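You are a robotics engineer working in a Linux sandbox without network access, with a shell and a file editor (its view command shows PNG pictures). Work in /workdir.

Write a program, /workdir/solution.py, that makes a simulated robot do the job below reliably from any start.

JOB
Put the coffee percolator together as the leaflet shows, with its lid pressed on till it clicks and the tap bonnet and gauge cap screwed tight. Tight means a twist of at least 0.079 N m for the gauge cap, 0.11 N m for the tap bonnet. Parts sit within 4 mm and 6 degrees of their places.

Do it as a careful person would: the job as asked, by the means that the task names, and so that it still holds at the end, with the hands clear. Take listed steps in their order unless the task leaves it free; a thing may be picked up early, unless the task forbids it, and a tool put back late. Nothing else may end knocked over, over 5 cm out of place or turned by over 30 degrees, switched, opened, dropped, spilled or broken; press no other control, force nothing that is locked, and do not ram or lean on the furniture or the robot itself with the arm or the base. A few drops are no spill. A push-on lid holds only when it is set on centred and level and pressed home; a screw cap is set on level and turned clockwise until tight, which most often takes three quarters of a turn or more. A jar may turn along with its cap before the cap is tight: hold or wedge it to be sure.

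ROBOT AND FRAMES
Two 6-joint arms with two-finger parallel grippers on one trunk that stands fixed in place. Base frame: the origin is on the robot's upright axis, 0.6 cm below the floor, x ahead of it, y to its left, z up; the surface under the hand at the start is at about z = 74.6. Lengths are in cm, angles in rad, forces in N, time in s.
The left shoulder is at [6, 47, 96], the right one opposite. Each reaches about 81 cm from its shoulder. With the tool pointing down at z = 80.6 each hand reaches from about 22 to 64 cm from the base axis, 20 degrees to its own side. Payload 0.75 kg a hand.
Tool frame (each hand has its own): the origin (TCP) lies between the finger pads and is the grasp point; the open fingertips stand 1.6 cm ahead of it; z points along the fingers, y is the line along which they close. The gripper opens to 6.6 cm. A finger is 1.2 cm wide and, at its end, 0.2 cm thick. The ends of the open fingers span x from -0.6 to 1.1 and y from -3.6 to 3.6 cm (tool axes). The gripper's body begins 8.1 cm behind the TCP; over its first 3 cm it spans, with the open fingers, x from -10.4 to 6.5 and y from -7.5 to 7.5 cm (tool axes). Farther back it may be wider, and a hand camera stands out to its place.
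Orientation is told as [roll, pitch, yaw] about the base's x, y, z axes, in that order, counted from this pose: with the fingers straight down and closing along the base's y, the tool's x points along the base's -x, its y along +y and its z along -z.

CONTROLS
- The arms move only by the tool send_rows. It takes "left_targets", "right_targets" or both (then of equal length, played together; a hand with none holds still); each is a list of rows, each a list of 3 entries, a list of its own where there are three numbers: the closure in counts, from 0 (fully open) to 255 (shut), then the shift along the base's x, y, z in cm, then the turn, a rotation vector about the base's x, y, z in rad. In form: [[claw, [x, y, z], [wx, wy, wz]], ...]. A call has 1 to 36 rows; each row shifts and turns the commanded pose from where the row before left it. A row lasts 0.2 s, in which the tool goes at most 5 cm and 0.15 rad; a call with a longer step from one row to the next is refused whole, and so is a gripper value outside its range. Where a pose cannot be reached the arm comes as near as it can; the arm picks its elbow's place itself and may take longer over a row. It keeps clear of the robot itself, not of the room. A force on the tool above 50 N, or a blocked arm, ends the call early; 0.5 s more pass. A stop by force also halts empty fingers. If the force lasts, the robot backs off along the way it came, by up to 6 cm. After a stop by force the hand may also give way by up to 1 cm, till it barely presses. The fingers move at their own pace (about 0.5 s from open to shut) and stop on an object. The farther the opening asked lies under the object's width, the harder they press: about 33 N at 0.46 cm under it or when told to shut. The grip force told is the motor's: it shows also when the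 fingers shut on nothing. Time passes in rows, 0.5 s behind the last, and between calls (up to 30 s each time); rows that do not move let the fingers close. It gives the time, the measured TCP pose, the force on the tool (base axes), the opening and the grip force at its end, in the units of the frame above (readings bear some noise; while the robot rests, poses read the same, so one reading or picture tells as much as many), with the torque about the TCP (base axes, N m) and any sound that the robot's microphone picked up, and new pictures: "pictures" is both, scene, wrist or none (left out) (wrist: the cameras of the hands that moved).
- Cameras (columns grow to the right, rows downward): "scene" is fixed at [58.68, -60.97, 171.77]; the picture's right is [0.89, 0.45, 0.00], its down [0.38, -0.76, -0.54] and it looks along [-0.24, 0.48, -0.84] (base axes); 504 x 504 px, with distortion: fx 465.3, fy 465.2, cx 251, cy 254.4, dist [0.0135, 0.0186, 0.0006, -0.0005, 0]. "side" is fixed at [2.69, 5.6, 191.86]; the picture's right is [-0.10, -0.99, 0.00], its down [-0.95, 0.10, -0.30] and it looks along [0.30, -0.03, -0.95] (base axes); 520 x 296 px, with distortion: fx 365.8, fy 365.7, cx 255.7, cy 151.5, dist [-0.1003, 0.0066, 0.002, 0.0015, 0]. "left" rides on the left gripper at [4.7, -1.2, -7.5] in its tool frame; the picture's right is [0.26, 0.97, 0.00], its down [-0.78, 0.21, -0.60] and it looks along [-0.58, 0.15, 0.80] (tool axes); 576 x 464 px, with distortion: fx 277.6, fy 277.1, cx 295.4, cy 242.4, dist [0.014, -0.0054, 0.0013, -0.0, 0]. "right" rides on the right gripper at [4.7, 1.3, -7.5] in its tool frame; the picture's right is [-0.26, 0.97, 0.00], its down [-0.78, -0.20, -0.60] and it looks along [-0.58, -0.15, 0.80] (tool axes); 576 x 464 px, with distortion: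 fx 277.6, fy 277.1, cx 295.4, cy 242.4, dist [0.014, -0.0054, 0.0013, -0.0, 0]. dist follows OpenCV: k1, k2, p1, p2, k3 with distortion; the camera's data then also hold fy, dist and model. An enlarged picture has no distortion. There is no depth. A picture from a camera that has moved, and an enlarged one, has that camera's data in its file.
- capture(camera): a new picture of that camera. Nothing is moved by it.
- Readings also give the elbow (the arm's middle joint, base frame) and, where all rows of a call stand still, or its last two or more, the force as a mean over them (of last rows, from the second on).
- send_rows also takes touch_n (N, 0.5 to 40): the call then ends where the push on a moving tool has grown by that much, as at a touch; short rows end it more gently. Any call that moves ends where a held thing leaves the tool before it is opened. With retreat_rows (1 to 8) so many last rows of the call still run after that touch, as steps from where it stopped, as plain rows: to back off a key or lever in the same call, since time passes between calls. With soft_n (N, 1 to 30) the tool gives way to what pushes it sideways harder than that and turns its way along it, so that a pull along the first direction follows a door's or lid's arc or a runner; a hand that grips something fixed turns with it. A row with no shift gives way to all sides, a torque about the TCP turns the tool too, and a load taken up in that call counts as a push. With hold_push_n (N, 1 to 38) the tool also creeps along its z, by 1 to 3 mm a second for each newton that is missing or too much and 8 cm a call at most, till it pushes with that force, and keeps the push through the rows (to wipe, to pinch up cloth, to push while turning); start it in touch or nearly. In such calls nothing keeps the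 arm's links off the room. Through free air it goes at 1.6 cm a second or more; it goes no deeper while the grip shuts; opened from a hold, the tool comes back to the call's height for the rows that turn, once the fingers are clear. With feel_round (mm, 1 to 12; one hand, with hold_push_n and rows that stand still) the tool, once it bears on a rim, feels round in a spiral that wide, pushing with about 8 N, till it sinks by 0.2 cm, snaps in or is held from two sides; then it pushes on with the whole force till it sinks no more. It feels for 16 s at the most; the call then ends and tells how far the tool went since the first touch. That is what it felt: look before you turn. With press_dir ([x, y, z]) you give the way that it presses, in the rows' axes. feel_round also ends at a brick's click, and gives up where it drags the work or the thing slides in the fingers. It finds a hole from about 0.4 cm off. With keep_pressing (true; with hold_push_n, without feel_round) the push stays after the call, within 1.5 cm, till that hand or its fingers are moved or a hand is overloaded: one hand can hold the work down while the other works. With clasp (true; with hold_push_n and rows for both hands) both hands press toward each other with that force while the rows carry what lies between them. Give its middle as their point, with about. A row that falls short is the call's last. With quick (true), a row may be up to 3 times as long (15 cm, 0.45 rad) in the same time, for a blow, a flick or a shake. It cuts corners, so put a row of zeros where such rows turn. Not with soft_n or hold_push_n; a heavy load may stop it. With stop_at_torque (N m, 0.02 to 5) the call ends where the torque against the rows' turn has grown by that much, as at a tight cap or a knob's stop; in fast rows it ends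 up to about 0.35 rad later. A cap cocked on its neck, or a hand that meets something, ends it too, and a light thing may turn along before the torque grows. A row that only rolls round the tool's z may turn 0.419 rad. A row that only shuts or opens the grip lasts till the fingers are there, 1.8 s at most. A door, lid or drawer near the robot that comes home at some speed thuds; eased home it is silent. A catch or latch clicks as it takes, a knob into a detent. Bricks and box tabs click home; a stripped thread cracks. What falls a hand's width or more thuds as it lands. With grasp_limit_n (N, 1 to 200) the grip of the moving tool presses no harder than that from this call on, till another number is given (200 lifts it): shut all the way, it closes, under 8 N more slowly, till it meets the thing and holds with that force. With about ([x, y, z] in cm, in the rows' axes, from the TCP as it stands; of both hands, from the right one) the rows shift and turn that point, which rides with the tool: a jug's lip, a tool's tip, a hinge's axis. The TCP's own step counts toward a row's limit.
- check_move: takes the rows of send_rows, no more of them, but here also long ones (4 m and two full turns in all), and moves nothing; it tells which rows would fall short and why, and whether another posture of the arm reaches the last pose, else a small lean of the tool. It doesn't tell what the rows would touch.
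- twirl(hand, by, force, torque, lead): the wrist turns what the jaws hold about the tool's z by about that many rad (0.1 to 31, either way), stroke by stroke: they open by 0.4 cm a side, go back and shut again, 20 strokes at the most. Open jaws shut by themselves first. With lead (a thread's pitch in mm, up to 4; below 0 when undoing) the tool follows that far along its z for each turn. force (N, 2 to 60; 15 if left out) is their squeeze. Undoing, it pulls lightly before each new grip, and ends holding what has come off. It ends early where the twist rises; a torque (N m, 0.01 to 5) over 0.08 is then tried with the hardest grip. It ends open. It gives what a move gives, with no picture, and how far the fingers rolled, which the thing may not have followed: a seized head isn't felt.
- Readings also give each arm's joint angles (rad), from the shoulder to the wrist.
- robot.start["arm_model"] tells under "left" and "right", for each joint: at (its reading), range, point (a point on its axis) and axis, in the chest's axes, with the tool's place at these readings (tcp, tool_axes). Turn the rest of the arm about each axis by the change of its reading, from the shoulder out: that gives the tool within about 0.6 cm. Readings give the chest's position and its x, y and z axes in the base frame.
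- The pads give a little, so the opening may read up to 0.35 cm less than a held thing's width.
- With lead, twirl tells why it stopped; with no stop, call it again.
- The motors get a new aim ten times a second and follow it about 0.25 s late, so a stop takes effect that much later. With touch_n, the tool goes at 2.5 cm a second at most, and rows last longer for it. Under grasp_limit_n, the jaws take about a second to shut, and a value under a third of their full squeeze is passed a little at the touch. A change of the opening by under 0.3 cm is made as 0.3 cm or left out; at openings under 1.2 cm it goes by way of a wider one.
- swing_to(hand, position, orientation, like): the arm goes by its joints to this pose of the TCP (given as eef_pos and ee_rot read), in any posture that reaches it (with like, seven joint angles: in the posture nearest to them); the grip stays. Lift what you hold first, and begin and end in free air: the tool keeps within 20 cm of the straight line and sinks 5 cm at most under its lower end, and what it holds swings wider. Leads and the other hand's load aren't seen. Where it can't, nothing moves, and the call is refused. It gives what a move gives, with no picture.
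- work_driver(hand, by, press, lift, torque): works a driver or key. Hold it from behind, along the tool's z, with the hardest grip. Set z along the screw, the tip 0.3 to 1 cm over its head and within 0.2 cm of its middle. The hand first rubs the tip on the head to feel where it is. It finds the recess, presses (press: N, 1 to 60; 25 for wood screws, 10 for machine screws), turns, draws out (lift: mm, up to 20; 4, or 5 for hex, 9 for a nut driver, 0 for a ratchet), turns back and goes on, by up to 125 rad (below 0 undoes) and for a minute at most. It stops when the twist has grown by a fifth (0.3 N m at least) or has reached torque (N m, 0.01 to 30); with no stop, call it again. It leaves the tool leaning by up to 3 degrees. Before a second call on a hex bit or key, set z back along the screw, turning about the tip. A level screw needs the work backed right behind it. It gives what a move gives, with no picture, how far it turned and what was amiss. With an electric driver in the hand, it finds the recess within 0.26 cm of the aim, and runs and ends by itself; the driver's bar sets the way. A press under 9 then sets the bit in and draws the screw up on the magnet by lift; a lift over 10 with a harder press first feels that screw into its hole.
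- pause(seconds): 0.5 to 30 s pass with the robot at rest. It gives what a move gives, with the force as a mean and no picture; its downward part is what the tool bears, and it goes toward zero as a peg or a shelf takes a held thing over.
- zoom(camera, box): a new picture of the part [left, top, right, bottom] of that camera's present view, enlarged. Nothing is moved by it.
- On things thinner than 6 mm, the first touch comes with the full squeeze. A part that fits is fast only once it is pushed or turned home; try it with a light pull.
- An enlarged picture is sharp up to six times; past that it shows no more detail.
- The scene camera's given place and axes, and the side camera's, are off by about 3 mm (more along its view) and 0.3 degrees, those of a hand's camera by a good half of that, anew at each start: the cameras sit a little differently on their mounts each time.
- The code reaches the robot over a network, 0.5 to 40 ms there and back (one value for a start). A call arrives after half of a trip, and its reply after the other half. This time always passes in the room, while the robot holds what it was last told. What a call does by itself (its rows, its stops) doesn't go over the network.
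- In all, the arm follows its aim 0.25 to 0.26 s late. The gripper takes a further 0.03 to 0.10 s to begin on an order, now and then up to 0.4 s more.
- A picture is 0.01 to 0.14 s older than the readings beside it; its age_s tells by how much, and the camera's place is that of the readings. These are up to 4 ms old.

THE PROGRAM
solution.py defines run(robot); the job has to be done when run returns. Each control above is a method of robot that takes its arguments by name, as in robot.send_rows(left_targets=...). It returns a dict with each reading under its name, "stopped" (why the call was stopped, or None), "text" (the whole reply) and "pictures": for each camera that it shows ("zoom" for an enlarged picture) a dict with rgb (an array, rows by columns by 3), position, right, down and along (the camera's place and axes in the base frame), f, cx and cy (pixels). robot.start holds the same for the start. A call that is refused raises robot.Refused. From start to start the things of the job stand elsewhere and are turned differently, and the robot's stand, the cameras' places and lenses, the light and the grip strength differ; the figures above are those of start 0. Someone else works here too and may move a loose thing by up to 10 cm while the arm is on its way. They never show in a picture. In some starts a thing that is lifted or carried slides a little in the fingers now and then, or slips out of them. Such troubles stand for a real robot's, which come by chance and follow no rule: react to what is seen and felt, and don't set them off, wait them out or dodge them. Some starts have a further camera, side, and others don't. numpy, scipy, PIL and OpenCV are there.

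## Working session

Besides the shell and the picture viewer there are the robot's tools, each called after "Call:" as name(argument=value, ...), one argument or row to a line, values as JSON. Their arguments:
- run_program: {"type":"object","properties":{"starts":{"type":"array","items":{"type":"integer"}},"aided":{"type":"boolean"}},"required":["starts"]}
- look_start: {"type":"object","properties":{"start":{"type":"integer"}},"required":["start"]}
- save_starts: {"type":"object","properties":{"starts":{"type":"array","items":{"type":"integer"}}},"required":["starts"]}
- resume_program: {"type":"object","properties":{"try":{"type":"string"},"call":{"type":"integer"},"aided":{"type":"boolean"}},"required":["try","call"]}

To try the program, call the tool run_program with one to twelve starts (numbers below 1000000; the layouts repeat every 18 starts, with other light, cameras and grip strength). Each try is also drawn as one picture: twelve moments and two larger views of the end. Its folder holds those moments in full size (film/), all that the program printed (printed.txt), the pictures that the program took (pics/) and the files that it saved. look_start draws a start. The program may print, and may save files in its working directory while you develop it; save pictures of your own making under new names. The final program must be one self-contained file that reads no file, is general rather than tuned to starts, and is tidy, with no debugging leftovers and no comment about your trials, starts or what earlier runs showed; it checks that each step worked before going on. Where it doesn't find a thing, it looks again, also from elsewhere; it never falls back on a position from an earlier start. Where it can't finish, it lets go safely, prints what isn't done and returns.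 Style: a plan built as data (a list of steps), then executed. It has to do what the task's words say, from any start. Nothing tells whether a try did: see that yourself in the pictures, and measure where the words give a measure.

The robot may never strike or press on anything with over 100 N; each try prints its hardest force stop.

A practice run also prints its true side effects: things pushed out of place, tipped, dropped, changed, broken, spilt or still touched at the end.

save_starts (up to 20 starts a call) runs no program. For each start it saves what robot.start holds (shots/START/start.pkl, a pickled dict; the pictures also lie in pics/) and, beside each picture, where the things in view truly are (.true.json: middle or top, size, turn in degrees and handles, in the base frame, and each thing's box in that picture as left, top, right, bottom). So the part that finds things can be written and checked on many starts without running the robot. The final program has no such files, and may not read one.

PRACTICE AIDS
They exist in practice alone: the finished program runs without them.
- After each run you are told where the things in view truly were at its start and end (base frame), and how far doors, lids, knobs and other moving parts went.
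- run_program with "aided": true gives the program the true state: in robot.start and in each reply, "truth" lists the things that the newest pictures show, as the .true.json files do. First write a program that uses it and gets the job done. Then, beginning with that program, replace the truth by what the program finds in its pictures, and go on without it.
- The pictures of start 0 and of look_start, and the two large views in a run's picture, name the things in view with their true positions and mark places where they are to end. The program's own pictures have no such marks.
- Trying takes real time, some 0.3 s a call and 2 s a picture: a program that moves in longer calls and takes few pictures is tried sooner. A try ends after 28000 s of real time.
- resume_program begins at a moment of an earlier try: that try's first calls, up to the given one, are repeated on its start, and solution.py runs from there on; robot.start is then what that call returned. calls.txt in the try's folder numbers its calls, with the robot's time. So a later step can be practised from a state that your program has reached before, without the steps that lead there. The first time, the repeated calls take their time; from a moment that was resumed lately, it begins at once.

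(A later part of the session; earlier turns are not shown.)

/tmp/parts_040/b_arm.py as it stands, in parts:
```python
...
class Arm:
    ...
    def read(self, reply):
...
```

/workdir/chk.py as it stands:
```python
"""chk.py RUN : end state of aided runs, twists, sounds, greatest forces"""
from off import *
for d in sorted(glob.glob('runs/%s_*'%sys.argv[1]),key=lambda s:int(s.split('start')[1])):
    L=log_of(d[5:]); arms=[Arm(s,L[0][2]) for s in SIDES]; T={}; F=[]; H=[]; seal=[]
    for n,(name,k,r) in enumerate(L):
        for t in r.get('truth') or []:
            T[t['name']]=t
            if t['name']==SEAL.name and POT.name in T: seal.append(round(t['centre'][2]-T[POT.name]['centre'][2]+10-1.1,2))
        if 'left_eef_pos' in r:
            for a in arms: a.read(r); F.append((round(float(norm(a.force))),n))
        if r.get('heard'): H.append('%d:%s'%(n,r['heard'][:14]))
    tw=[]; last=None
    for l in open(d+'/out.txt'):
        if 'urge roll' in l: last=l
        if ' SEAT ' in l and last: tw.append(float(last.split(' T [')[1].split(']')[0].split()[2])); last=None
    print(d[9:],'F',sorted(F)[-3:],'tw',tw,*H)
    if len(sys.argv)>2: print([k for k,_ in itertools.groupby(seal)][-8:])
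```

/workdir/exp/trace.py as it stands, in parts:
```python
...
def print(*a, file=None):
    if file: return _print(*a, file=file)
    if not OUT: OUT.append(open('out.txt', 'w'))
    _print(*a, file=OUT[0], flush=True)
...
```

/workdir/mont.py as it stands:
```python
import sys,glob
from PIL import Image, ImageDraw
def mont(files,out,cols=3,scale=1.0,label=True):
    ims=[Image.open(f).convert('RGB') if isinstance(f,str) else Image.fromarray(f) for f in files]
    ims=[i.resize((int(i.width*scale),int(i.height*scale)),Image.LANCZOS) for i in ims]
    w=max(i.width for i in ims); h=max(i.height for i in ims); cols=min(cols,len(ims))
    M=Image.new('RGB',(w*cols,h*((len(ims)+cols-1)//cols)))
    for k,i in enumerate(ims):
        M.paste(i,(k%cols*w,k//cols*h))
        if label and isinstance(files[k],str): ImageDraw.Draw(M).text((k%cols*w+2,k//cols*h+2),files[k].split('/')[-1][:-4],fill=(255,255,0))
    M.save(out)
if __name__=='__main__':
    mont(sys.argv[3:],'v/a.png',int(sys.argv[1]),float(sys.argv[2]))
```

```bash
cd /workdir; grep -H "Trouble" runs/040_*/out.txt | sed 's/runs.040_//; s/.out.txt:Trouble while trying to//' | cut -c1-170; python3 chk.py 040 | cut -c1-220; n=$(grep -n "step 9" runs/040_start180/out.txt | cut -d: -f1); tail -n +$n runs/040_start180/out.txt | grep -v "FIND tube holder\|FIND percolator pot\|urge pull\|settle tol" | cut -c1-170 | head -90
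```

```text
start180 screw the gauge cap tight: the fingers close to 1.1 cm, which is not the gauge cap's width
start180 screw the gauge cap tight: the gauge cap is no longer where it was seen
start180 screw the gauge cap tight: the gauge cap is not to be seen on the table
start180 screw the gauge cap tight: the gauge cap is not to be seen on the table
start180 screw the gauge cap tight: the fingers close to 1.7 cm, which is not the gauge cap's width
start180 screw the gauge cap tight: the fingers close to 1.7 cm, which is not the gauge cap's width
start180 screw the gauge cap tight: the fingers close to 1.8 cm, which is not the gauge cap's width
start181 stand the pump stem in the well: stopped in row 4 (right hand): the held thing left the tool; the commanded pose is now the measured one
start181 press the lid on till it clicks: stopped in row 7 (right hand): the held thing left the tool; the commanded pose is now the measured one
start182 push the seal into the tap: the tap seal is no longer where it was seen
start184 screw the tap bonnet tight: the pot is no longer where it was seen
start184 slide the gauge tube into its sockets: the pot is no longer where it was seen
start185 press the lid on till it clicks: the percolator lid is no longer where it was seen
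start187 slide the basket onto the stem: the coffee basket is no longer where it was seen
start188 lay the spreader on the basket: stopped in row 6 (left hand): the held thing left the tool; the commanded pose is now the measured one
start188 screw the gauge cap tight: the gauge cap turns without getting tight
start189 screw the tap bonnet tight: the tap bonnet is no longer where it was seen
start46 lay the spreader on the basket: something holds the left hand 0.7 cm off its goal
start43 F [(19, 81), (22, 232), (22, 237)] tw [] 329:snap
start46 F [(18, 237), (18, 240), (18, 297)] tw [] 416:snap
start180 F [(13, 310), (14, 623), (17, 311)] tw [] 311:snap 650:thud
start181 F [(16, 419), (16, 507), (20, 420)] tw [] 351:thud 420:snap
start182 F [(20, 425), (22, 448), (28, 426)] tw [] 269:snap
start183 F [(15, 328), (15, 453), (16, 454)] tw [] 328:snap
start184 F [(28, 630), (28, 632), (30, 633)] tw [] 343:snap
start185 F [(15, 336), (15, 425), (20, 337)] tw [] 337:snap
start186 F [(12, 446), (14, 354), (18, 355)] tw [] 355:snap
start187 F [(17, 398), (22, 399), (24, 493)] tw [] 399:snap
start188 F [(12, 695), (13, 376), (17, 377)] tw [] 377:snap
start189 F [(13, 447), (14, 449), (19, 281)] tw [] 281:snap
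== #564 step 9 screw the gauge cap tight  cpu 143 mem 329 20:20
    #571 fit check_pot percolator pot share 0.36 n 1310 d [-0.09  0.08 -0.1 ] turn [0.   0.   0.53]
    #571 fit check_pot percolator pot share 0.36 n 1310 d [-0.09  0.08 -0.1 ] turn [0.   0.   0.53]
    #574 fit take_hold gauge cap share 0.28 n 79 d [ 0.09 -0.03  0.  ] turn [0. 0. 0.]
    #576 fit take_hold gauge cap share 0.29 n 161 d [ 0.14 -0.02  0.01] turn [0. 0. 0.]
    #576 fit take_hold gauge cap share 0.32 n 82 d [-0.    0.01 -0.  ] turn [0. 0. 0.]
    #583 fit take_hold gauge cap share 0.31 n 244 d [ 0.08 -0.02  0.01] turn [0. 0. 0.]
    #583 fit take_hold gauge cap share 0.34 n 82 d [ 0.01 -0.   -0.03] turn [0. 0. 0.]
  #584 hold right gauge cap pitch 0 opening 2.58 q [-0.02  0.44  1.99  0.01  0.7  -2.36]
    #585 glide pick_up miss [-0.05 -0.04  0.1 ] turn [-0.14 -0.02 -0.07] F [-0.62 -0.26 -1.73] in pot [36.37 29.34  4.21]
    #586 fit check_load gauge cap share 0.32 n 52 d [-0.01  0.03 -0.03] turn [-0.25 -0.3   0.  ]
    #586 fit check_load gauge cap share 0.31 n 51 d [ 0.07 -0.04  0.08] turn [-1.1  -1.19  0.  ]
  #586 load at [-0.07 -0.02  1.26] axis [-0.01  0.   -1.  ]
    #589 fit check_load gauge cap share 0.28 n 52 d [-0.01 -0.02 -0.04] turn [-0.43  0.46  0.  ]
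    #589 fit check_load gauge cap share 0.35 n 53 d [-0.06 -0.03 -0.15] turn [-0.26  0.41  0.  ]
  #589 load at [-0.13  0.01  1.41] axis [-0. -0. -1.]
    #591 fit check_pot percolator pot share 0.38 n 525 d [ 0.03 -0.03  0.  ] turn [ 0.    0.   -0.25]
    #591 fit check_pot percolator pot share 0.38 n 523 d [ 0.04 -0.03  0.  ] turn [ 0.    0.   -0.31]
  #591 state lined up
    #592 glide engage miss [0.1  0.06 0.2 ] turn [-0.16 -0.31  0.24] F [2.74 3.16 0.24] in pot [11.89  0.04 19.8 ]
    #593 urge sink F [2.33 2.87 0.64] T [-0.04  0.01 -0.05] in pot [12.04  0.04 19.44] lag [-0.28  0.1   0.42]
    #594 urge sink F [1.59 1.66 0.  ] T [ 0.02 -0.04  0.  ] in pot [12.07 -0.03 19.31] lag [-0.21  0.11  0.24]
    #595 urge sink F [2.2  2.4  0.03] T [-0.04  0.01 -0.03] in pot [12.07  0.02 19.12] lag [-0.22  0.16  0.13]
    #596 urge sink F [1.29 1.63 0.54] T [-0.03  0.04 -0.01] in pot [11.95 -0.07 18.95] lag [-0.2   0.05  0.  ]
    #597 urge sink F [1.52 1.64 0.52] T [-0.04 -0.01 -0.02] in pot [11.99 -0.07 18.71] lag [-0.17  0.05  0.04]
    #598 urge sink F [1.77 1.78 0.33] T [ 0.03  0.04 -0.01] in pot [12.05 -0.   18.47] lag [-0.16  0.11  0.03]
    #599 urge sink F [1.83 2.09 0.65] T [-0.01  0.03  0.01] in pot [12.   -0.   18.43] lag [-0.17  0.09 -0.16]
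    #600 urge stir F [0.86 0.71 0.17] T [0.01 0.01 0.  ] in pot [12.03  0.09 18.29] lag [-0.22  0.17 -0.02]
    #601 urge sink F [1.58 1.38 0.55] T [-0.02 -0.02  0.01] in pot [11.94  0.07 18.27] lag [-0.28  0.13 -0.18]
    #602 urge stir F [-0.11 -0.26 -0.49] T [ 0.01 -0.03  0.03] in pot [12.08  0.01 18.23] lag [-0.16  0.19 -0.15]
  #602 SUNK gauge cap to 18.23 aim 16.85 off [-0.04 -0.07]
    #603 glide lift_off miss [-0.05  0.   -0.05] turn [-0.19  0.22  0.06] F [-0.07 -0.22 -1.42] in pot [12.11 -0.03 20.55]
    #604 fit check_load gauge cap share 0.36 n 53 d [ 0.   -0.02 -0.01] turn [ 0.05 -0.59 -0.  ]
    #604 fit check_load gauge cap share 0.37 n 53 d [ 0.   -0.02 -0.01] turn [ 0.21 -0.71 -0.  ]
  #604 load at [-0.15  0.    1.42] axis [-0.01 -0.   -1.  ]
    #606 fit check_load gauge cap share 0.37 n 53 d [0.01 0.02 0.  ] turn [ 0.03 -0.18 -0.  ]
    #606 fit check_load gauge cap share 0.36 n 53 d [0.03 0.02 0.07] turn [-0.61  1.68  0.02]
  #606 load at [-0.14  0.01  1.41] axis [-0.01 -0.01 -1.  ]
    #608 fit check_pot percolator pot share 0.40 n 581 d [ 0.03 -0.01  0.  ] turn [ 0.    0.   -0.06]
    #608 fit check_pot percolator pot share 0.40 n 581 d [ 0.04 -0.01  0.  ] turn [ 0.    0.   -0.09]
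  #608 state lined up
    #609 glide engage miss [ 0.03 -0.04 -0.03] turn [-0.03  0.15 -0.4 ] F [0.31 0.16 0.72] in pot [12.01  0.05 19.57]
    #610 urge sink F [0.2  0.52 0.67] T [0.   0.05 0.02] in pot [11.93  0.04 19.36] lag [-0.07 -0.22 -0.84]
    #611 urge sink F [0.88 0.51 0.65] T [-0.04  0.03  0.02] in pot [12.09  0.06 19.02] lag [-0.03 -0.11 -0.8 ]
    #612 urge sink F [0.59 0.55 0.95] T [-0.01  0.01 -0.01] in pot [12.   -0.06 18.84] lag [ 0.   -0.19 -0.92]
    #613 urge sink F [0.44 0.61 1.11] T [-0.01  0.03 -0.03] in pot [11.96 -0.07 18.51] lag [ 0.   -0.25 -0.89]
    #614 urge sink F [0.3  0.5  1.14] T [-0.04  0.02 -0.01] in pot [12.05 -0.06 18.16] lag [ 0.06 -0.21 -0.84]
    #615 urge sink F [0.62 0.89 0.86] T [-0.01  0.04 -0.01] in pot [12.    0.01 17.75] lag [ 0.01 -0.21 -0.73]
    #616 urge sink F [-0.25  0.52  0.69] T [0.   0.01 0.  ] in pot [11.98  0.02 17.64] lag [-0.01 -0.22 -0.92]
    #617 urge sink F [0.48 0.37 0.84] T [-0.05  0.04 -0.02] in pot [11.96  0.   17.27] lag [-0.02 -0.25 -0.85]
    #618 urge sink F [ 0.51  0.35 10.08] T [-0.17  0.01  0.02] in pot [11.89  0.02 17.24] lag [-0.09 -0.3  -1.12]
    #619 urge sink F [ 0.89  1.05 10.96] T [-0.17  0.05  0.01] in pot [11.87  0.03 17.26] lag [-0.14 -0.34 -1.36]
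    #620 urge stir F [ 0.95  0.73 10.15] T [-0.15  0.09  0.04] in pot [12.02  0.1  17.24] lag [-0.11 -0.19 -1.34]
    #621 urge stir F [-1.09 -0.9  10.27] T [-0.04  0.08  0.02] in pot [12.08  0.14 17.21] lag [-0.11 -0.12 -1.31]
  #621 SUNK gauge cap to 17.21 aim 16.85 off [ 0.06 -0.15]
    #622 urge push F [-0.46 -0.89 10.29] T [-0.07  0.09  0.  ] in pot [12.08  0.14 17.21] lag [-0.13 -0.14 -1.48]
    #623 urge <genexpr> F [-2.08 -3.01 13.51] T [-0.09  0.1   0.07] in pot [11.9   0.42 17.21] lag [-0.24  0.14 -1.47]
    #624 urge <genexpr> F [-2.72 -3.4  10.49] T [-0.06  0.16  0.03] in pot [12.26  0.46 17.2 ] lag [-0.06  0.12 -1.47]
    #626 glide let_go miss [ 0.3  -0.3  -0.03] turn [ 0.02 -1.56 -0.64] F [ 0.13 -0.14 -1.84] 
    #629 fit regrip gauge cap share 0.20 n 82 d [-0.01 -0.15  0.01] turn [0. 0. 0.]
    #629 fit regrip gauge cap share 0.22 n 81 d [0.24 0.49 0.  ] turn [0. 0. 0.]
    #629 fit regrip gauge cap share 0.20 n 82 d [-0.01 -0.15  0.01] turn [0. 0. 0.]
    #629 fit regrip gauge cap share 0.22 n 81 d [0.24 0.49 0.  ] turn [0. 0. 0.]
    #633 urge push F [ 0.39  1.65 -0.09] T [ 0.03 -0.01  0.08] in pot [12.17 -0.08 16.91] lag [ 0.2  -0.2   0.15]
    #634 urge <genexpr> F [1.76 3.62 0.03] T [0.03 0.03 0.01] in pot [11.86 -0.13 16.87] lag [ 0.12 -0.34  0.19]
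    #635 urge <genexpr> F [-1.04 -1.05 -0.63] T [-0.01  0.02  0.01] in pot [12.31  0.2  17.35] lag [ 0.16  0.06 -0.28]
    #637 glide let_go miss [ 0.17 -0.13  0.01] turn [ 0.27 -1.13 -0.82] F [-0.09 -0.34 -1.46] 
    #640 fit regrip gauge cap share 0.20 n 82 d [-0.22  0.17  0.01] turn [0. 0. 0.]
    #640 fit regrip gauge cap share 0.19 n 82 d [-0.23  0.17  0.01] turn [0. 0. 0.]
    #640 fit regrip gauge cap share 0.20 n 82 d [-0.22  0.17  0.01] turn [0. 0. 0.]
    #640 fit regrip gauge cap share 0.19 n 82 d [-0.23  0.17  0.01] turn [0. 0. 0.]
    #646 urge push F [0.52 2.07 0.9 ] T [0.   0.04 0.01] in pot [12.    0.04 17.04] lag [-0.01 -0.25 -0.13]
    #647 urge <genexpr> F [1.64 3.81 3.07] T [0.05 0.05 0.02] in pot [11.63 -0.32 17.1 ] lag [ 0.05 -0.68 -0.19]
    #648 urge <genexpr> F [-1.3  -1.71 -0.71] T [ 0.07 -0.04  0.04] in pot [12.11  0.23 17.31] lag [-0.06 -0.04 -0.4 ]
   #650 send_rows heard: thud
    #650 glide let_go miss [ 0.42 -0.11  0.03] turn [ 0.09 -1.61 -0.55] F [ 0.01 -0.09 -1.58] 
    #653 fit regrip gauge cap share 0.20 n 82 d [ 0.29 -0.1  -0.  ] turn [0. 0. 0.]
    #653 fit regrip gauge cap share 0.22 n 80 d [ 0.65  0.22 -0.  ] turn [0. 0. 0.]
    #653 fit regrip gauge cap share 0.20 n 82 d [ 0.29 -0.1  -0.  ] turn [0. 0. 0.]
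    #653 fit regrip gauge cap share 0.22 n 80 d [ 0.65  0.22 -0.  ] turn [0. 0. 0.]
Trouble while trying to screw the gauge cap tight: the fingers close to 1.1 cm, which is not the gauge cap's width
  #656 state trouble
  FIND gauge cap 0.06 at [34.42 -8.2  76.19] tilt 0 None next 0.04
  #678 state surveyed
    #685 fit check_pot percolator pot share 0.36 n 1229 d [0.09 0.   0.  ] turn [ 0.   0.  -0.3]
    #685 fit check_pot percolator pot share 0.36 n 1229 d [0.09 0.   0.  ] turn [ 0.   0.  -0.3]
    #685 fit find_on_seat gauge cap share 0.19 n 344 d [-0.    0.03 -0.86] turn [-2.98 -1.25 -0.  ]
    #685 fit find_on_seat gauge cap share 0.19 n 346 d [ 0.    0.02 -0.85] turn [-3.42 -2.1   0.  ]
    #685 fit find_on_seat gauge cap share 0.17 n 351 d [-0.49  0.11  0.01] turn [-0.92 -2.14 -0.  ]
    #685 fit find_on_seat gauge cap share 0.18 n 337 d [-0.41  0.07 -0.42] turn [ 6.41 -4.12  0.  ]
```

View /workdir/runs/040_start180/film.png

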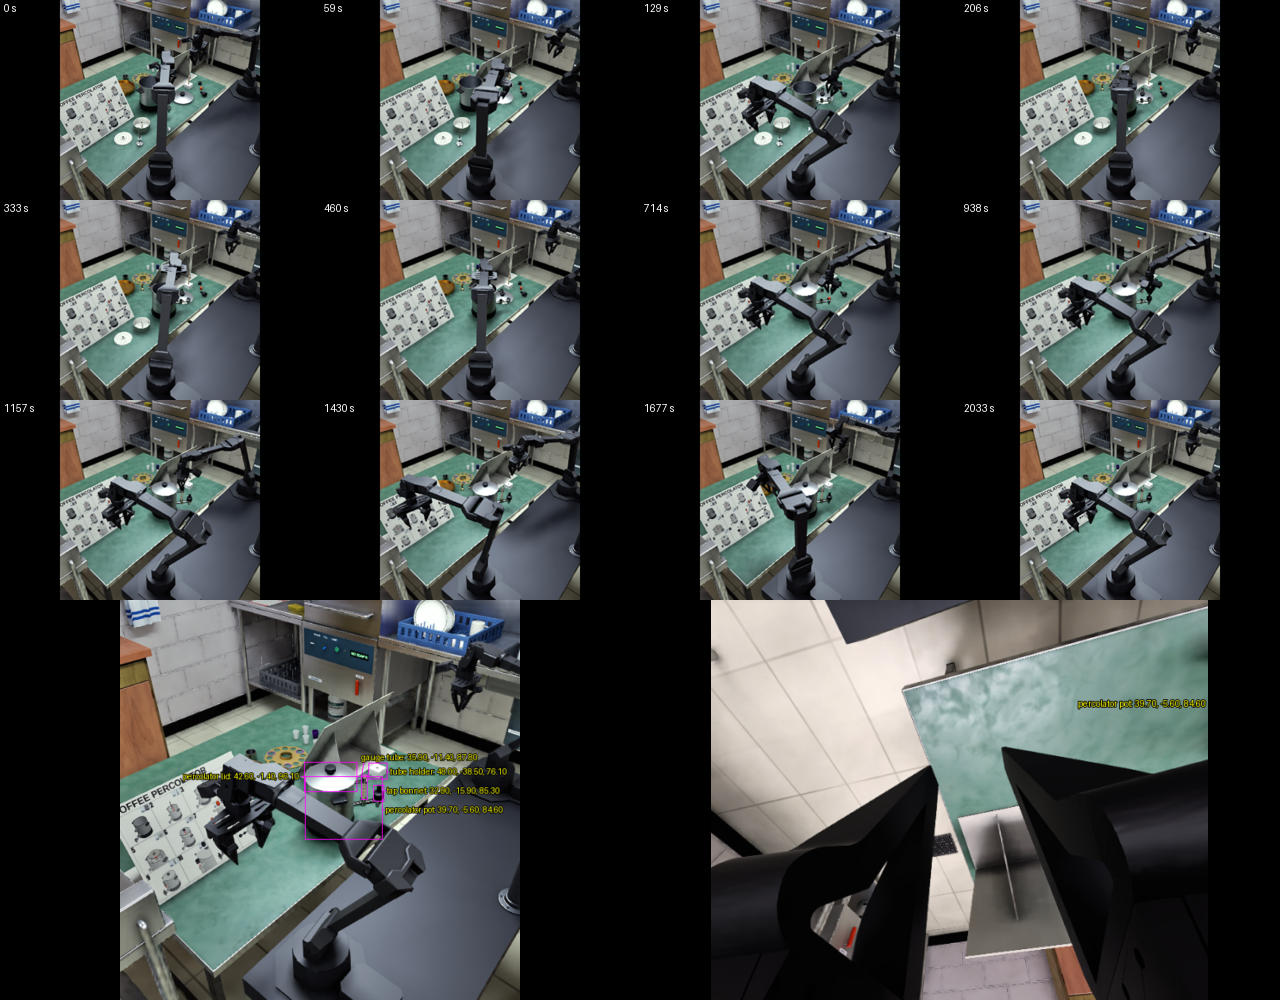

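```bash
cd /workdir && R=runs/040_start180; python3 mont.py 4 0.8 $R/fit_583_cap.jpg $R/fit_589_cap.jpg $R/fit_606_cap.jpg $R/fit_629_cap.jpg $R/fit_640_cap.jpg $R/fit_653_cap.jpg; cp v/a.png v/b.png; python3 mont.py 1 1 $R/fit_608_pot.jpg $R/fit_685_cap.jpg; n=$(grep -n "step 9" runs/040_start188/out.txt | cut -d: -f1); tail -n +$n runs/040_start188/out.txt | grep "SUNK\|load at\|genexpr\|Trouble\|SEAT\|hold\|urge push" | cut -c1-130 | head -70
```

```text
    #667 fit take_hold gauge cap share 0.30 n 81 d [-0.04  0.01  0.01] turn [0. 0. 0.]
    #667 fit take_hold gauge cap share 0.30 n 81 d [-0.   -0.    0.02] turn [0. 0. 0.]
    #670 fit take_hold gauge cap share 0.31 n 164 d [-0.01  0.02  0.01] turn [0. 0. 0.]
    #670 fit take_hold gauge cap share 0.31 n 82 d [ 0.   -0.02  0.02] turn [0. 0. 0.]
    #674 fit take_hold gauge cap share 0.34 n 246 d [-0.01  0.01  0.02] turn [0. 0. 0.]
  #675 hold right gauge cap pitch 0 opening 2.51 q [ 0.74  0.36  2.19 -0.02  0.58 -1.11]
  #677 load at [-0.07 -0.    1.27] axis [ 0. -0. -1.]
  #681 load at [-0.08 -0.01  1.5 ] axis [-0.01 -0.01 -1.  ]
  #694 SUNK gauge cap to 17.15 aim 16.85 off [0.07 0.01]
    #695 urge push F [-0.59 -1.23 11.77] T [-0.1   0.16  0.02] in pot [11.92  0.08 17.13] lag [-0.08 -0.12 -1.24]
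    #696 urge <genexpr> F [-1.5  0.4  4.2] T [-0.01  0.07 -0.02] in pot [12.11  0.29 17.15] lag [0. 0. 0.]
    #697 urge <genexpr> F [-1.83 -1.02 -0.54] T [0.08 0.   0.  ] in pot [12.38 -0.04 17.27] lag [ 0.33 -0.16 -0.12]
    #708 urge push F [ 0.64  1.31 -0.3 ] T [0.03 0.06 0.03] in pot [11.81 -0.07 17.05] lag [-0.1   0.01  0.29]
    #709 urge <genexpr> F [ 0.34  1.01 -0.12] T [ 0.02 -0.03  0.01] in pot [11.69  0.04 16.99] lag [-0.14  0.    0.36]
    #710 urge <genexpr> F [-1.64 -2.52 -0.68] T [ 0.02 -0.08  0.04] in pot [11.94 -0.36 17.53] lag [ 0.27 -0.07 -0.19]
    #719 urge push F [1.73 2.84 2.75] T [-0.01  0.04  0.04] in pot [11.94 -0.03 16.89] lag [-0.03 -0.27  0.04]
    #720 urge <genexpr> F [ 2.04  2.89 -0.11] T [ 0.1  -0.07  0.04] in pot [11.82  0.28 16.89] lag [-0.22 -0.16  0.05]
    #721 urge <genexpr> F [-1.47 -1.97 -0.27] T [-0.04  0.01  0.01] in pot [12.36  0.12 17.07] lag [ 0.1   0.1  -0.14]
    #736 urge push F [-0.85 -0.56  0.07] T [-0.09  0.04 -0.03] in pot [12.05  0.09 16.73] lag [ 0.23 -0.    0.42]
    #737 urge <genexpr> F [ 0.83  2.61 -0.02] T [0.09 0.   0.03] in pot [11.86 -0.03 16.73] lag [ 0.22 -0.32  0.42]
    #738 urge <genexpr> F [-1.13 -1.51 -0.33] T [ 0.07 -0.01  0.02] in pot [11.92 -0.02 17.4 ] lag [ 0.23 -0.13 -0.25]
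    #747 urge push F [1.16 0.99 2.78] T [-0.03  0.01  0.04] in pot [11.91 -0.01 16.52] lag [-0.34 -0.12 -0.76]
    #748 urge <genexpr> F [-2.29 -2.47  6.09] T [-0.02  0.07  0.03] in pot [12.02 -0.   16.49] lag [-0.16  0.01 -0.73]
    #749 urge <genexpr> F [ 0.25 -0.14  2.95] T [ 0.05 -0.05  0.04] in pot [11.92 -0.23 16.49] lag [-0.07 -0.31 -0.73]
    #758 urge push F [1.14 2.58 0.38] T [ 0.05 -0.03  0.03] in pot [12.03 -0.02 16.64] lag [-0.02 -0.23  0.  ]
    #759 urge <genexpr> F [0.62 0.43 0.14] T [-0.06  0.08  0.02] in pot [12.33  0.43 16.22] lag [-0.1   0.3   0.43]
    #760 urge <genexpr> F [-1.73 -0.83 -0.47] T [0.12 0.21 0.05] in pot [12.63 -0.26 16.22] lag [0.51 0.08 0.43]
    #769 urge push F [2.08 3.4  0.76] T [-0.23 -0.08  0.04] in pot [11.98 -0.02 16.62] lag [ 0.03 -0.32  0.02]
    #770 urge <genexpr> F [1.48 2.65 1.3 ] T [0.15 0.46 0.05] in pot [11.92  0.07 16.55] lag [ 0.08 -0.29  0.09]
    #771 urge <genexpr> F [-1.23 -1.89 -0.15] T [0.06 0.18 0.03] in pot [12.62  0.   16.52] lag [0.31 0.14 0.13]
    #781 urge push F [0.18 1.01 2.28] T [-0.21 -0.04  0.01] in pot [11.99 -0.01 16.62] lag [-0.34 -0.02 -0.02]
Trouble while trying to screw the gauge cap tight: the gauge cap turns without getting tight
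  FIND tube holder 0.57 at [ 44.4  -46.58  76.24] tilt 0 None next 0.00
  #811 SEAT gauge cap [0.03 0.01 0.22] 0.1 true None
    #813 fit take_hold gauge cap share 0.28 n 80 d [-0.04 -0.01 -0.  ] turn [0. 0. 0.]
    #813 fit take_hold gauge cap share 0.28 n 80 d [ 0.  0. -0.] turn [0. 0. 0.]
    #815 fit take_hold gauge cap share 0.25 n 161 d [-0.04  0.02  0.01] turn [0. 0. 0.]
    #815 fit take_hold gauge cap share 0.31 n 81 d [0.   0.01 0.01] turn [0. 0. 0.]
    #824 fit take_hold gauge cap share 0.29 n 243 d [-0.05  0.04  0.03] turn [0. 0. 0.]
    #824 fit take_hold gauge cap share 0.34 n 81 d [0.   0.01 0.01] turn [0. 0. 0.]
  #825 hold right gauge cap pitch 0 opening 2.52 q [ 0.8   0.35  1.5   0.    1.29 -0.05]
    #826 urge <genexpr> F [-0.89 -0.64 -0.23] T [ 0.17 -0.26  0.04] in pot [12.09 -0.09 16.82] lag [ 0.29 -0.11 -0.24]
    #840 urge push F [ 0.09 -0.25  0.4 ] T [0.   0.02 0.03] in pot [11.98 -0.05 16.79] lag [-0.04  0.26  0.2 ]
    #841 urge <genexpr> F [ 1.86  1.34 -0.09] T [0.12 0.35 0.09] in pot [11.92  0.1  16.75] lag [-0.21  0.2   0.23]
    #842 urge <genexpr> F [-2.38 -2.36 -0.08] T [-0.05  0.07  0.05] in pot [12.21 -0.56 16.67] lag [0.47 0.21 0.31]
    #852 urge push F [1.8  0.79 1.56] T [-0.06 -0.02 -0.01] in pot [11.99 -0.06 16.64] lag [-0.24  0.05  0.03]
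    #853 urge <genexpr> F [ 1.51  1.59 -0.07] T [0.1  0.19 0.04] in pot [11.99 -0.12 16.57] lag [-0.15  0.01  0.1 ]
    #854 urge <genexpr> F [ 0.3 -1.4  0.3] T [-0.04  0.08 -0.13] in pot [12.35 -0.54 16.55] lag [0. 0. 0.]
    #855 urge <genexpr> F [-1.06 -1.13  1.62] T [-0.03  0.05  0.25] in pot [12.33 -0.51 16.55] lag [-0.03  0.    0.  ]
    #856 urge <genexpr> F [-0.56  0.05  1.72] T [-0.01  0.21  0.24] in pot [12.31 -0.58 16.55] lag [ 0.02 -0.05  0.  ]
    #857 urge <genexpr> F [-1.5  -0.29  1.78] T [ 0.2  -0.12  0.39] in pot [12.28 -0.62 16.54] lag [ 0.05 -0.09  0.01]
  #869 SEAT gauge cap [-0.03 -0.01  0.02] 0.9 true None
```

View /workdir/v/b.png

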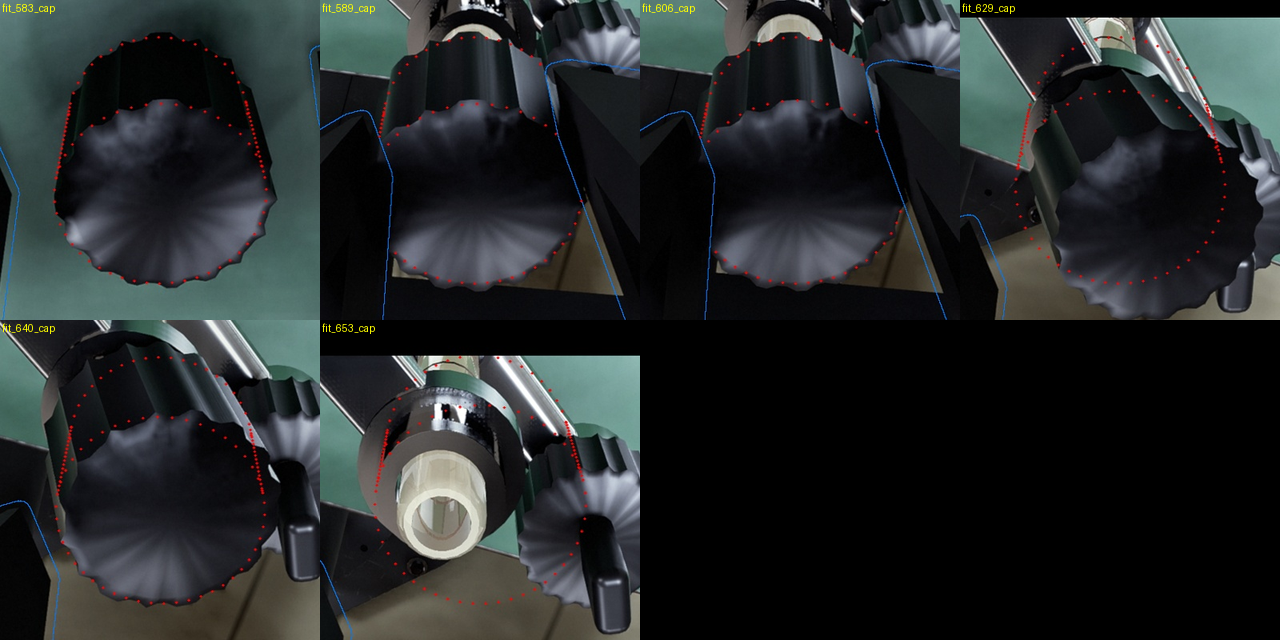

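View /workdir/v/a.png

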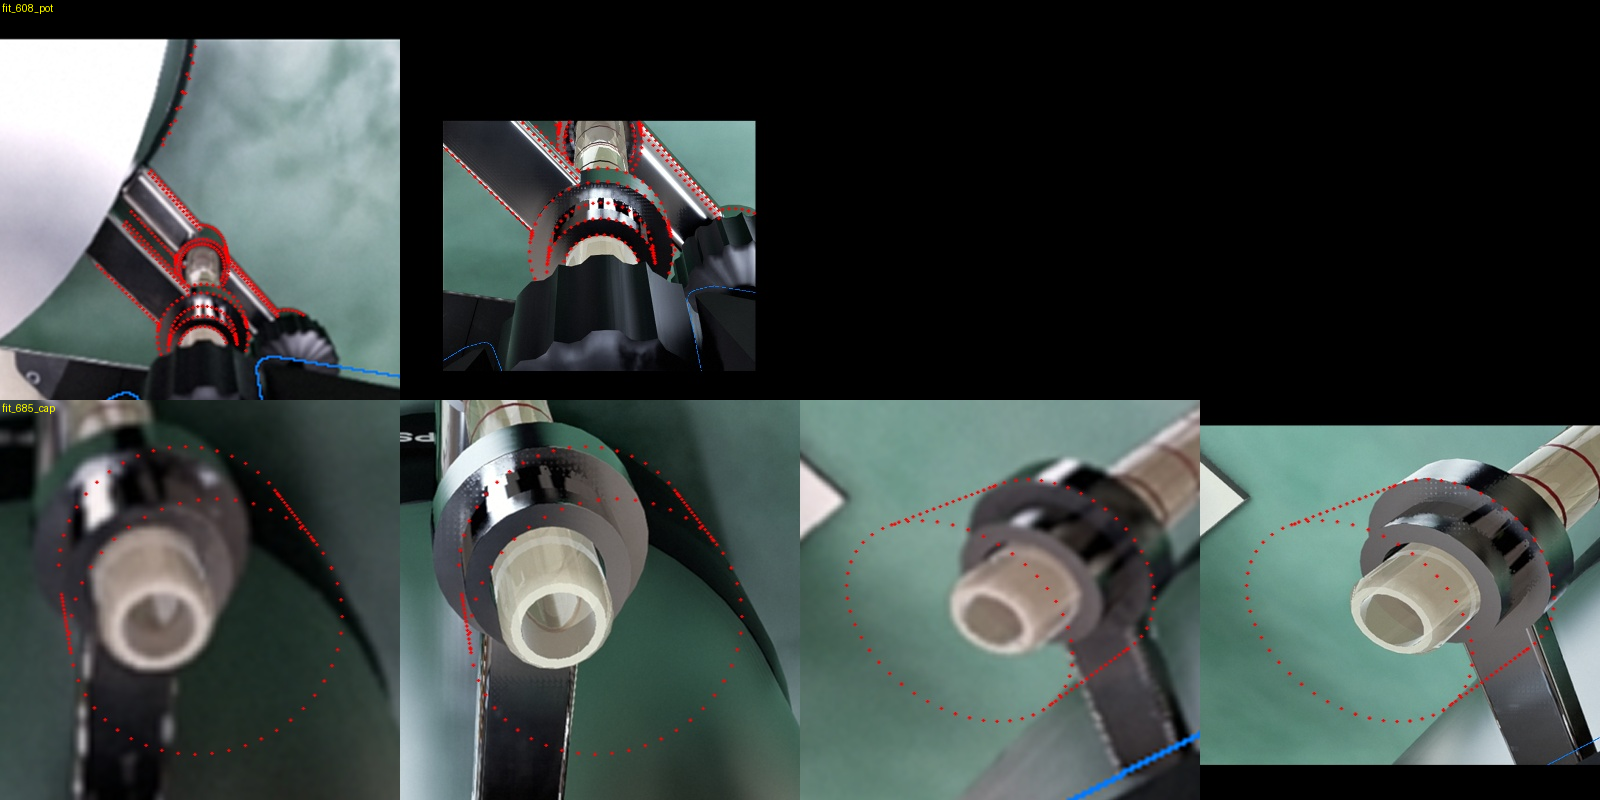

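```bash
cd /workdir; cat > te.py <<'E'
import sys,re,glob
part=sys.argv[1]; step={'cap':9,'bonnet':7}[part]
for run in sorted(sum([glob.glob(f'runs/{a}*') for a in sys.argv[2:]],[])):
    t=open(run+'/out.txt').read()
    m=re.search(r'== #\d+ step %d .*?(?=\n==|\Z)'%step,t,re.S)
    if not m: continue
    out=[]; best={}; last=None
    for l in m[0].split('\n'):
        n=re.search(r'#(\d+)',l); n=n and int(n[1])
        v=lambda key:[float(x) for x in re.search(key+r' \[([^\]]*)\]',l)[1].split()]
        if 'load at' in l: last=v('load at'); first=first if out and out[-1]=='L' else last; out+=['L'] if not out or out[-1]!='L' else []
        elif 'urge' in l and 'genexpr' not in l: F=v('F')
        elif 'SUNK' in l and 'aim -0.4' not in l:
            if out and out[-1]=='L': out.pop()
            out.append('[z%.2f>%.2f x%.2f S%s F%.0f]'%(first[2],last[2],last[0],re.search(r'to ([\d.]+)',l)[1],F[2]))
        elif 'SUNK' in l: out=[]
        elif 'fit regrip' in l or 'fit find_on_seat' in l:
            s=float(re.search(r'share ([\d.]+)',l)[1]); k='r' if 'regrip' in l else 'f'
            if n in best: out.pop()
            best[n]=max(best.get(n,0),s); out.append('%s%d'%(k,round(100*best[n])))
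        elif 'genexpr' in l:
            if out and out[-1][0]=='h': out.pop()
            out.append('h%.2f'%v('in pot')[2])
        elif 'Trouble' in l: out.append('TROUBLE')
    print(run[5:].replace('start',''),' '.join(o for o in out if o!='L'))
E
python3 te.py cap 038 039 040 | cut -c1-230
```

```text
038_18 [z1.29>1.63 x-0.17 S17.11 F1] h16.69 r35 h16.81 r42 h16.64 r37 h16.70 r33 h16.50 f30
038_21 [z1.30>1.60 x-0.13 S17.81 F1] [z1.61>1.63 x-0.14 S17.04 F10] h16.54 r33 h16.86 r38 h16.58 r39 h16.55 f33
038_22 [z1.53>1.53 x-0.02 S17.18 F4] h17.22 r24 h16.41 r27 h16.70 r35 h16.61 r37 h16.51 r39 h16.49 f29
038_23 [z1.33>1.32 x-0.06 S17.64 F0] [z1.33>1.33 x-0.06 S17.30 F10] h16.84 r33 h16.79 r33 h16.60 r36 h16.56 r35 h16.57 TROUBLE f35 h16.57 f32
038_28 [z1.25>1.27 x0.08 S17.97 F0] [z1.28>1.29 x0.06 S17.09 F11] h16.91 r35 h16.73 r33 h16.58 r37 h16.59 f31
038_29 [z1.22>1.24 x-0.06 S17.34 F0] h17.08 r37 h16.73 r40 h16.63 r43 h16.58 f34
038_31 [z1.18>1.21 x-0.03 S17.33 F0] h17.68 r20 h17.48 r22 h17.39 r17 h17.32 r35 h16.52 r33 h16.48 r38 h16.44 r31 TROUBLE f34 h16.53 r35 h16.55 f31
038_34 [z1.40>1.44 x0.02 S18.36 F0] [z1.46>1.45 x0.01 S17.05 F11] h16.86 r36 h16.83 r41 h16.57 r35 h16.55 f33
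038_35 [z1.35>1.36 x0.05 S17.62 F1] [z1.40>1.40 x0.02 S17.18 F-0] h16.89 r38 h16.88 r30 h16.78 r33 h16.62 f30
038_38 [z1.54>1.56 x-0.10 S16.95 F9] h16.80 r35 h16.66 r33 h16.54 r35 h16.41 f34
039_40 [z1.26>1.26 x-0.03 S17.44 F0] [z1.27>1.27 x-0.06 S17.35 F2] h16.91 r38 h16.81 r43 h16.65 r35 h16.61 f34
039_42 [z1.11>1.07 x-0.16 S17.13 F0] h16.95 r36 h16.72 r36 h16.64 r38 h16.52 f32
039_43 [z1.07>1.09 x-0.05 S18.50 F0] [z1.05>1.06 x-0.04 S17.55 F10] [z1.06>1.03 x-0.03 S17.21 F9] h17.03 r34 h16.90 r33 h16.77 r40 h16.63 f35
039_44 [z1.31>1.31 x0.08 S17.68 F0] [z1.30>1.32 x0.08 S17.13 F11] h16.91 r32 h16.82 r35 h16.64 r33 h16.56 f28
039_45 [z1.24>1.24 x-0.00 S17.45 F4] [z1.24>1.23 x0.01 S17.07 F11] h16.70 r31 h16.65 r28 h16.63 r30 h16.56 f27
039_46 [z1.27>1.61 x-0.11 S17.16 F11] h17.17 r23 h16.86 r29 h16.71 r31 h16.59 r28 h16.42 r34 h16.44 f33
039_48 [z1.10>1.11 x-0.05 S18.25 F1] [z1.12>1.12 x-0.05 S17.28 F7] h16.88 r39 h16.75 r39 h16.65 r35 h16.54 f29
039_50 [z1.17>1.19 x0.17 S17.24 F9] h16.97 r38 h16.84 r30 h16.76 r42 h16.65 f33
039_51 [z1.40>1.42 x-0.08 S18.02 F0] [z1.43>1.44 x-0.08 S17.01 F12] h16.82 r33 h16.70 r31 h16.56 r32 h16.49 f29
039_55 [z1.22>1.23 x0.05 S17.43 F1] [z1.26>1.26 x0.08 S17.06 F11] h16.72 r34 h16.67 r31 h16.49 r33 h16.54 f30
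040_180 [z1.26>1.41 x-0.13 S18.23 F-0] [z1.42>1.41 x-0.14 S17.21 F10] h17.20 r22 h17.35 r20 h17.31 r22 TROUBLE f19 TROUBLE f18 TROUBLE f20 TROUBLE f21 TROUBLE f16 TROUBLE f17 TROUBLE
040_181 [z1.30>1.31 x0.05 S18.20 F0] [z1.32>1.35 x0.08 S17.03 F10] h16.84 r38 h16.75 r35 h16.59 r43 h16.56 f33
040_182 [z1.17>1.17 x0.05 S18.07 F1] [z1.19>1.19 x0.04 S17.44 F9] [z1.19>1.19 x0.06 S17.08 F13] h16.86 r25 h16.73 r35 h16.59 r35 h16.45 f24
040_183 [z1.27>1.29 x0.01 S18.31 F0] [z1.29>1.29 x0.01 S17.12 F12] h16.98 r33 h16.79 r37 h16.66 r38 h16.63 f29
040_184 [z1.20>1.21 x-0.06 S17.09 F2] h16.88 r30 h16.77 r37 h16.65 r28 h16.58 f31
040_185 [z1.11>1.09 x0.01 S17.12 F6] h16.95 r36 h16.80 r34 h16.63 r32 h16.57 f32
040_186 [z1.18>1.18 x-0.02 S17.87 F-0] [z1.16>1.16 x-0.01 S17.05 F6] h16.91 r33 h16.79 r39 h16.84 r32 h16.52 f31
040_187 [z1.22>1.21 x-0.18 S18.03 F0] [z1.21>1.21 x-0.18 S17.10 F10] h16.98 r37 h16.83 r37 h16.56 r37 h16.54 f30
040_188 [z1.27>1.50 x-0.08 S17.15 F11] h17.27 r24 h17.53 r27 h17.07 r27 h17.40 r29 h16.49 r24 h16.22 r23 h16.52 r30 TROUBLE f35 h16.82 r28 h16.67 r33 h16.54 f29
040_189 [z1.28>1.28 x-0.11 S17.07 F3] h16.90 r41 h16.81 r41 h16.66 r39 h16.62 f32
040_43 [z1.22>1.22 x-0.01 S17.58 F0] [z1.20>1.20 x0.00 S17.13 F12] h17.01 r40 h16.74 r39 h16.73 r40 h16.58 f31
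040_46 [z1.24>1.25 x0.06 S17.61 F0] [z1.26>1.30 x0.04 S17.18 F8] h16.97 r36 h16.81 r32 h16.70 r37 h16.58 f31
```

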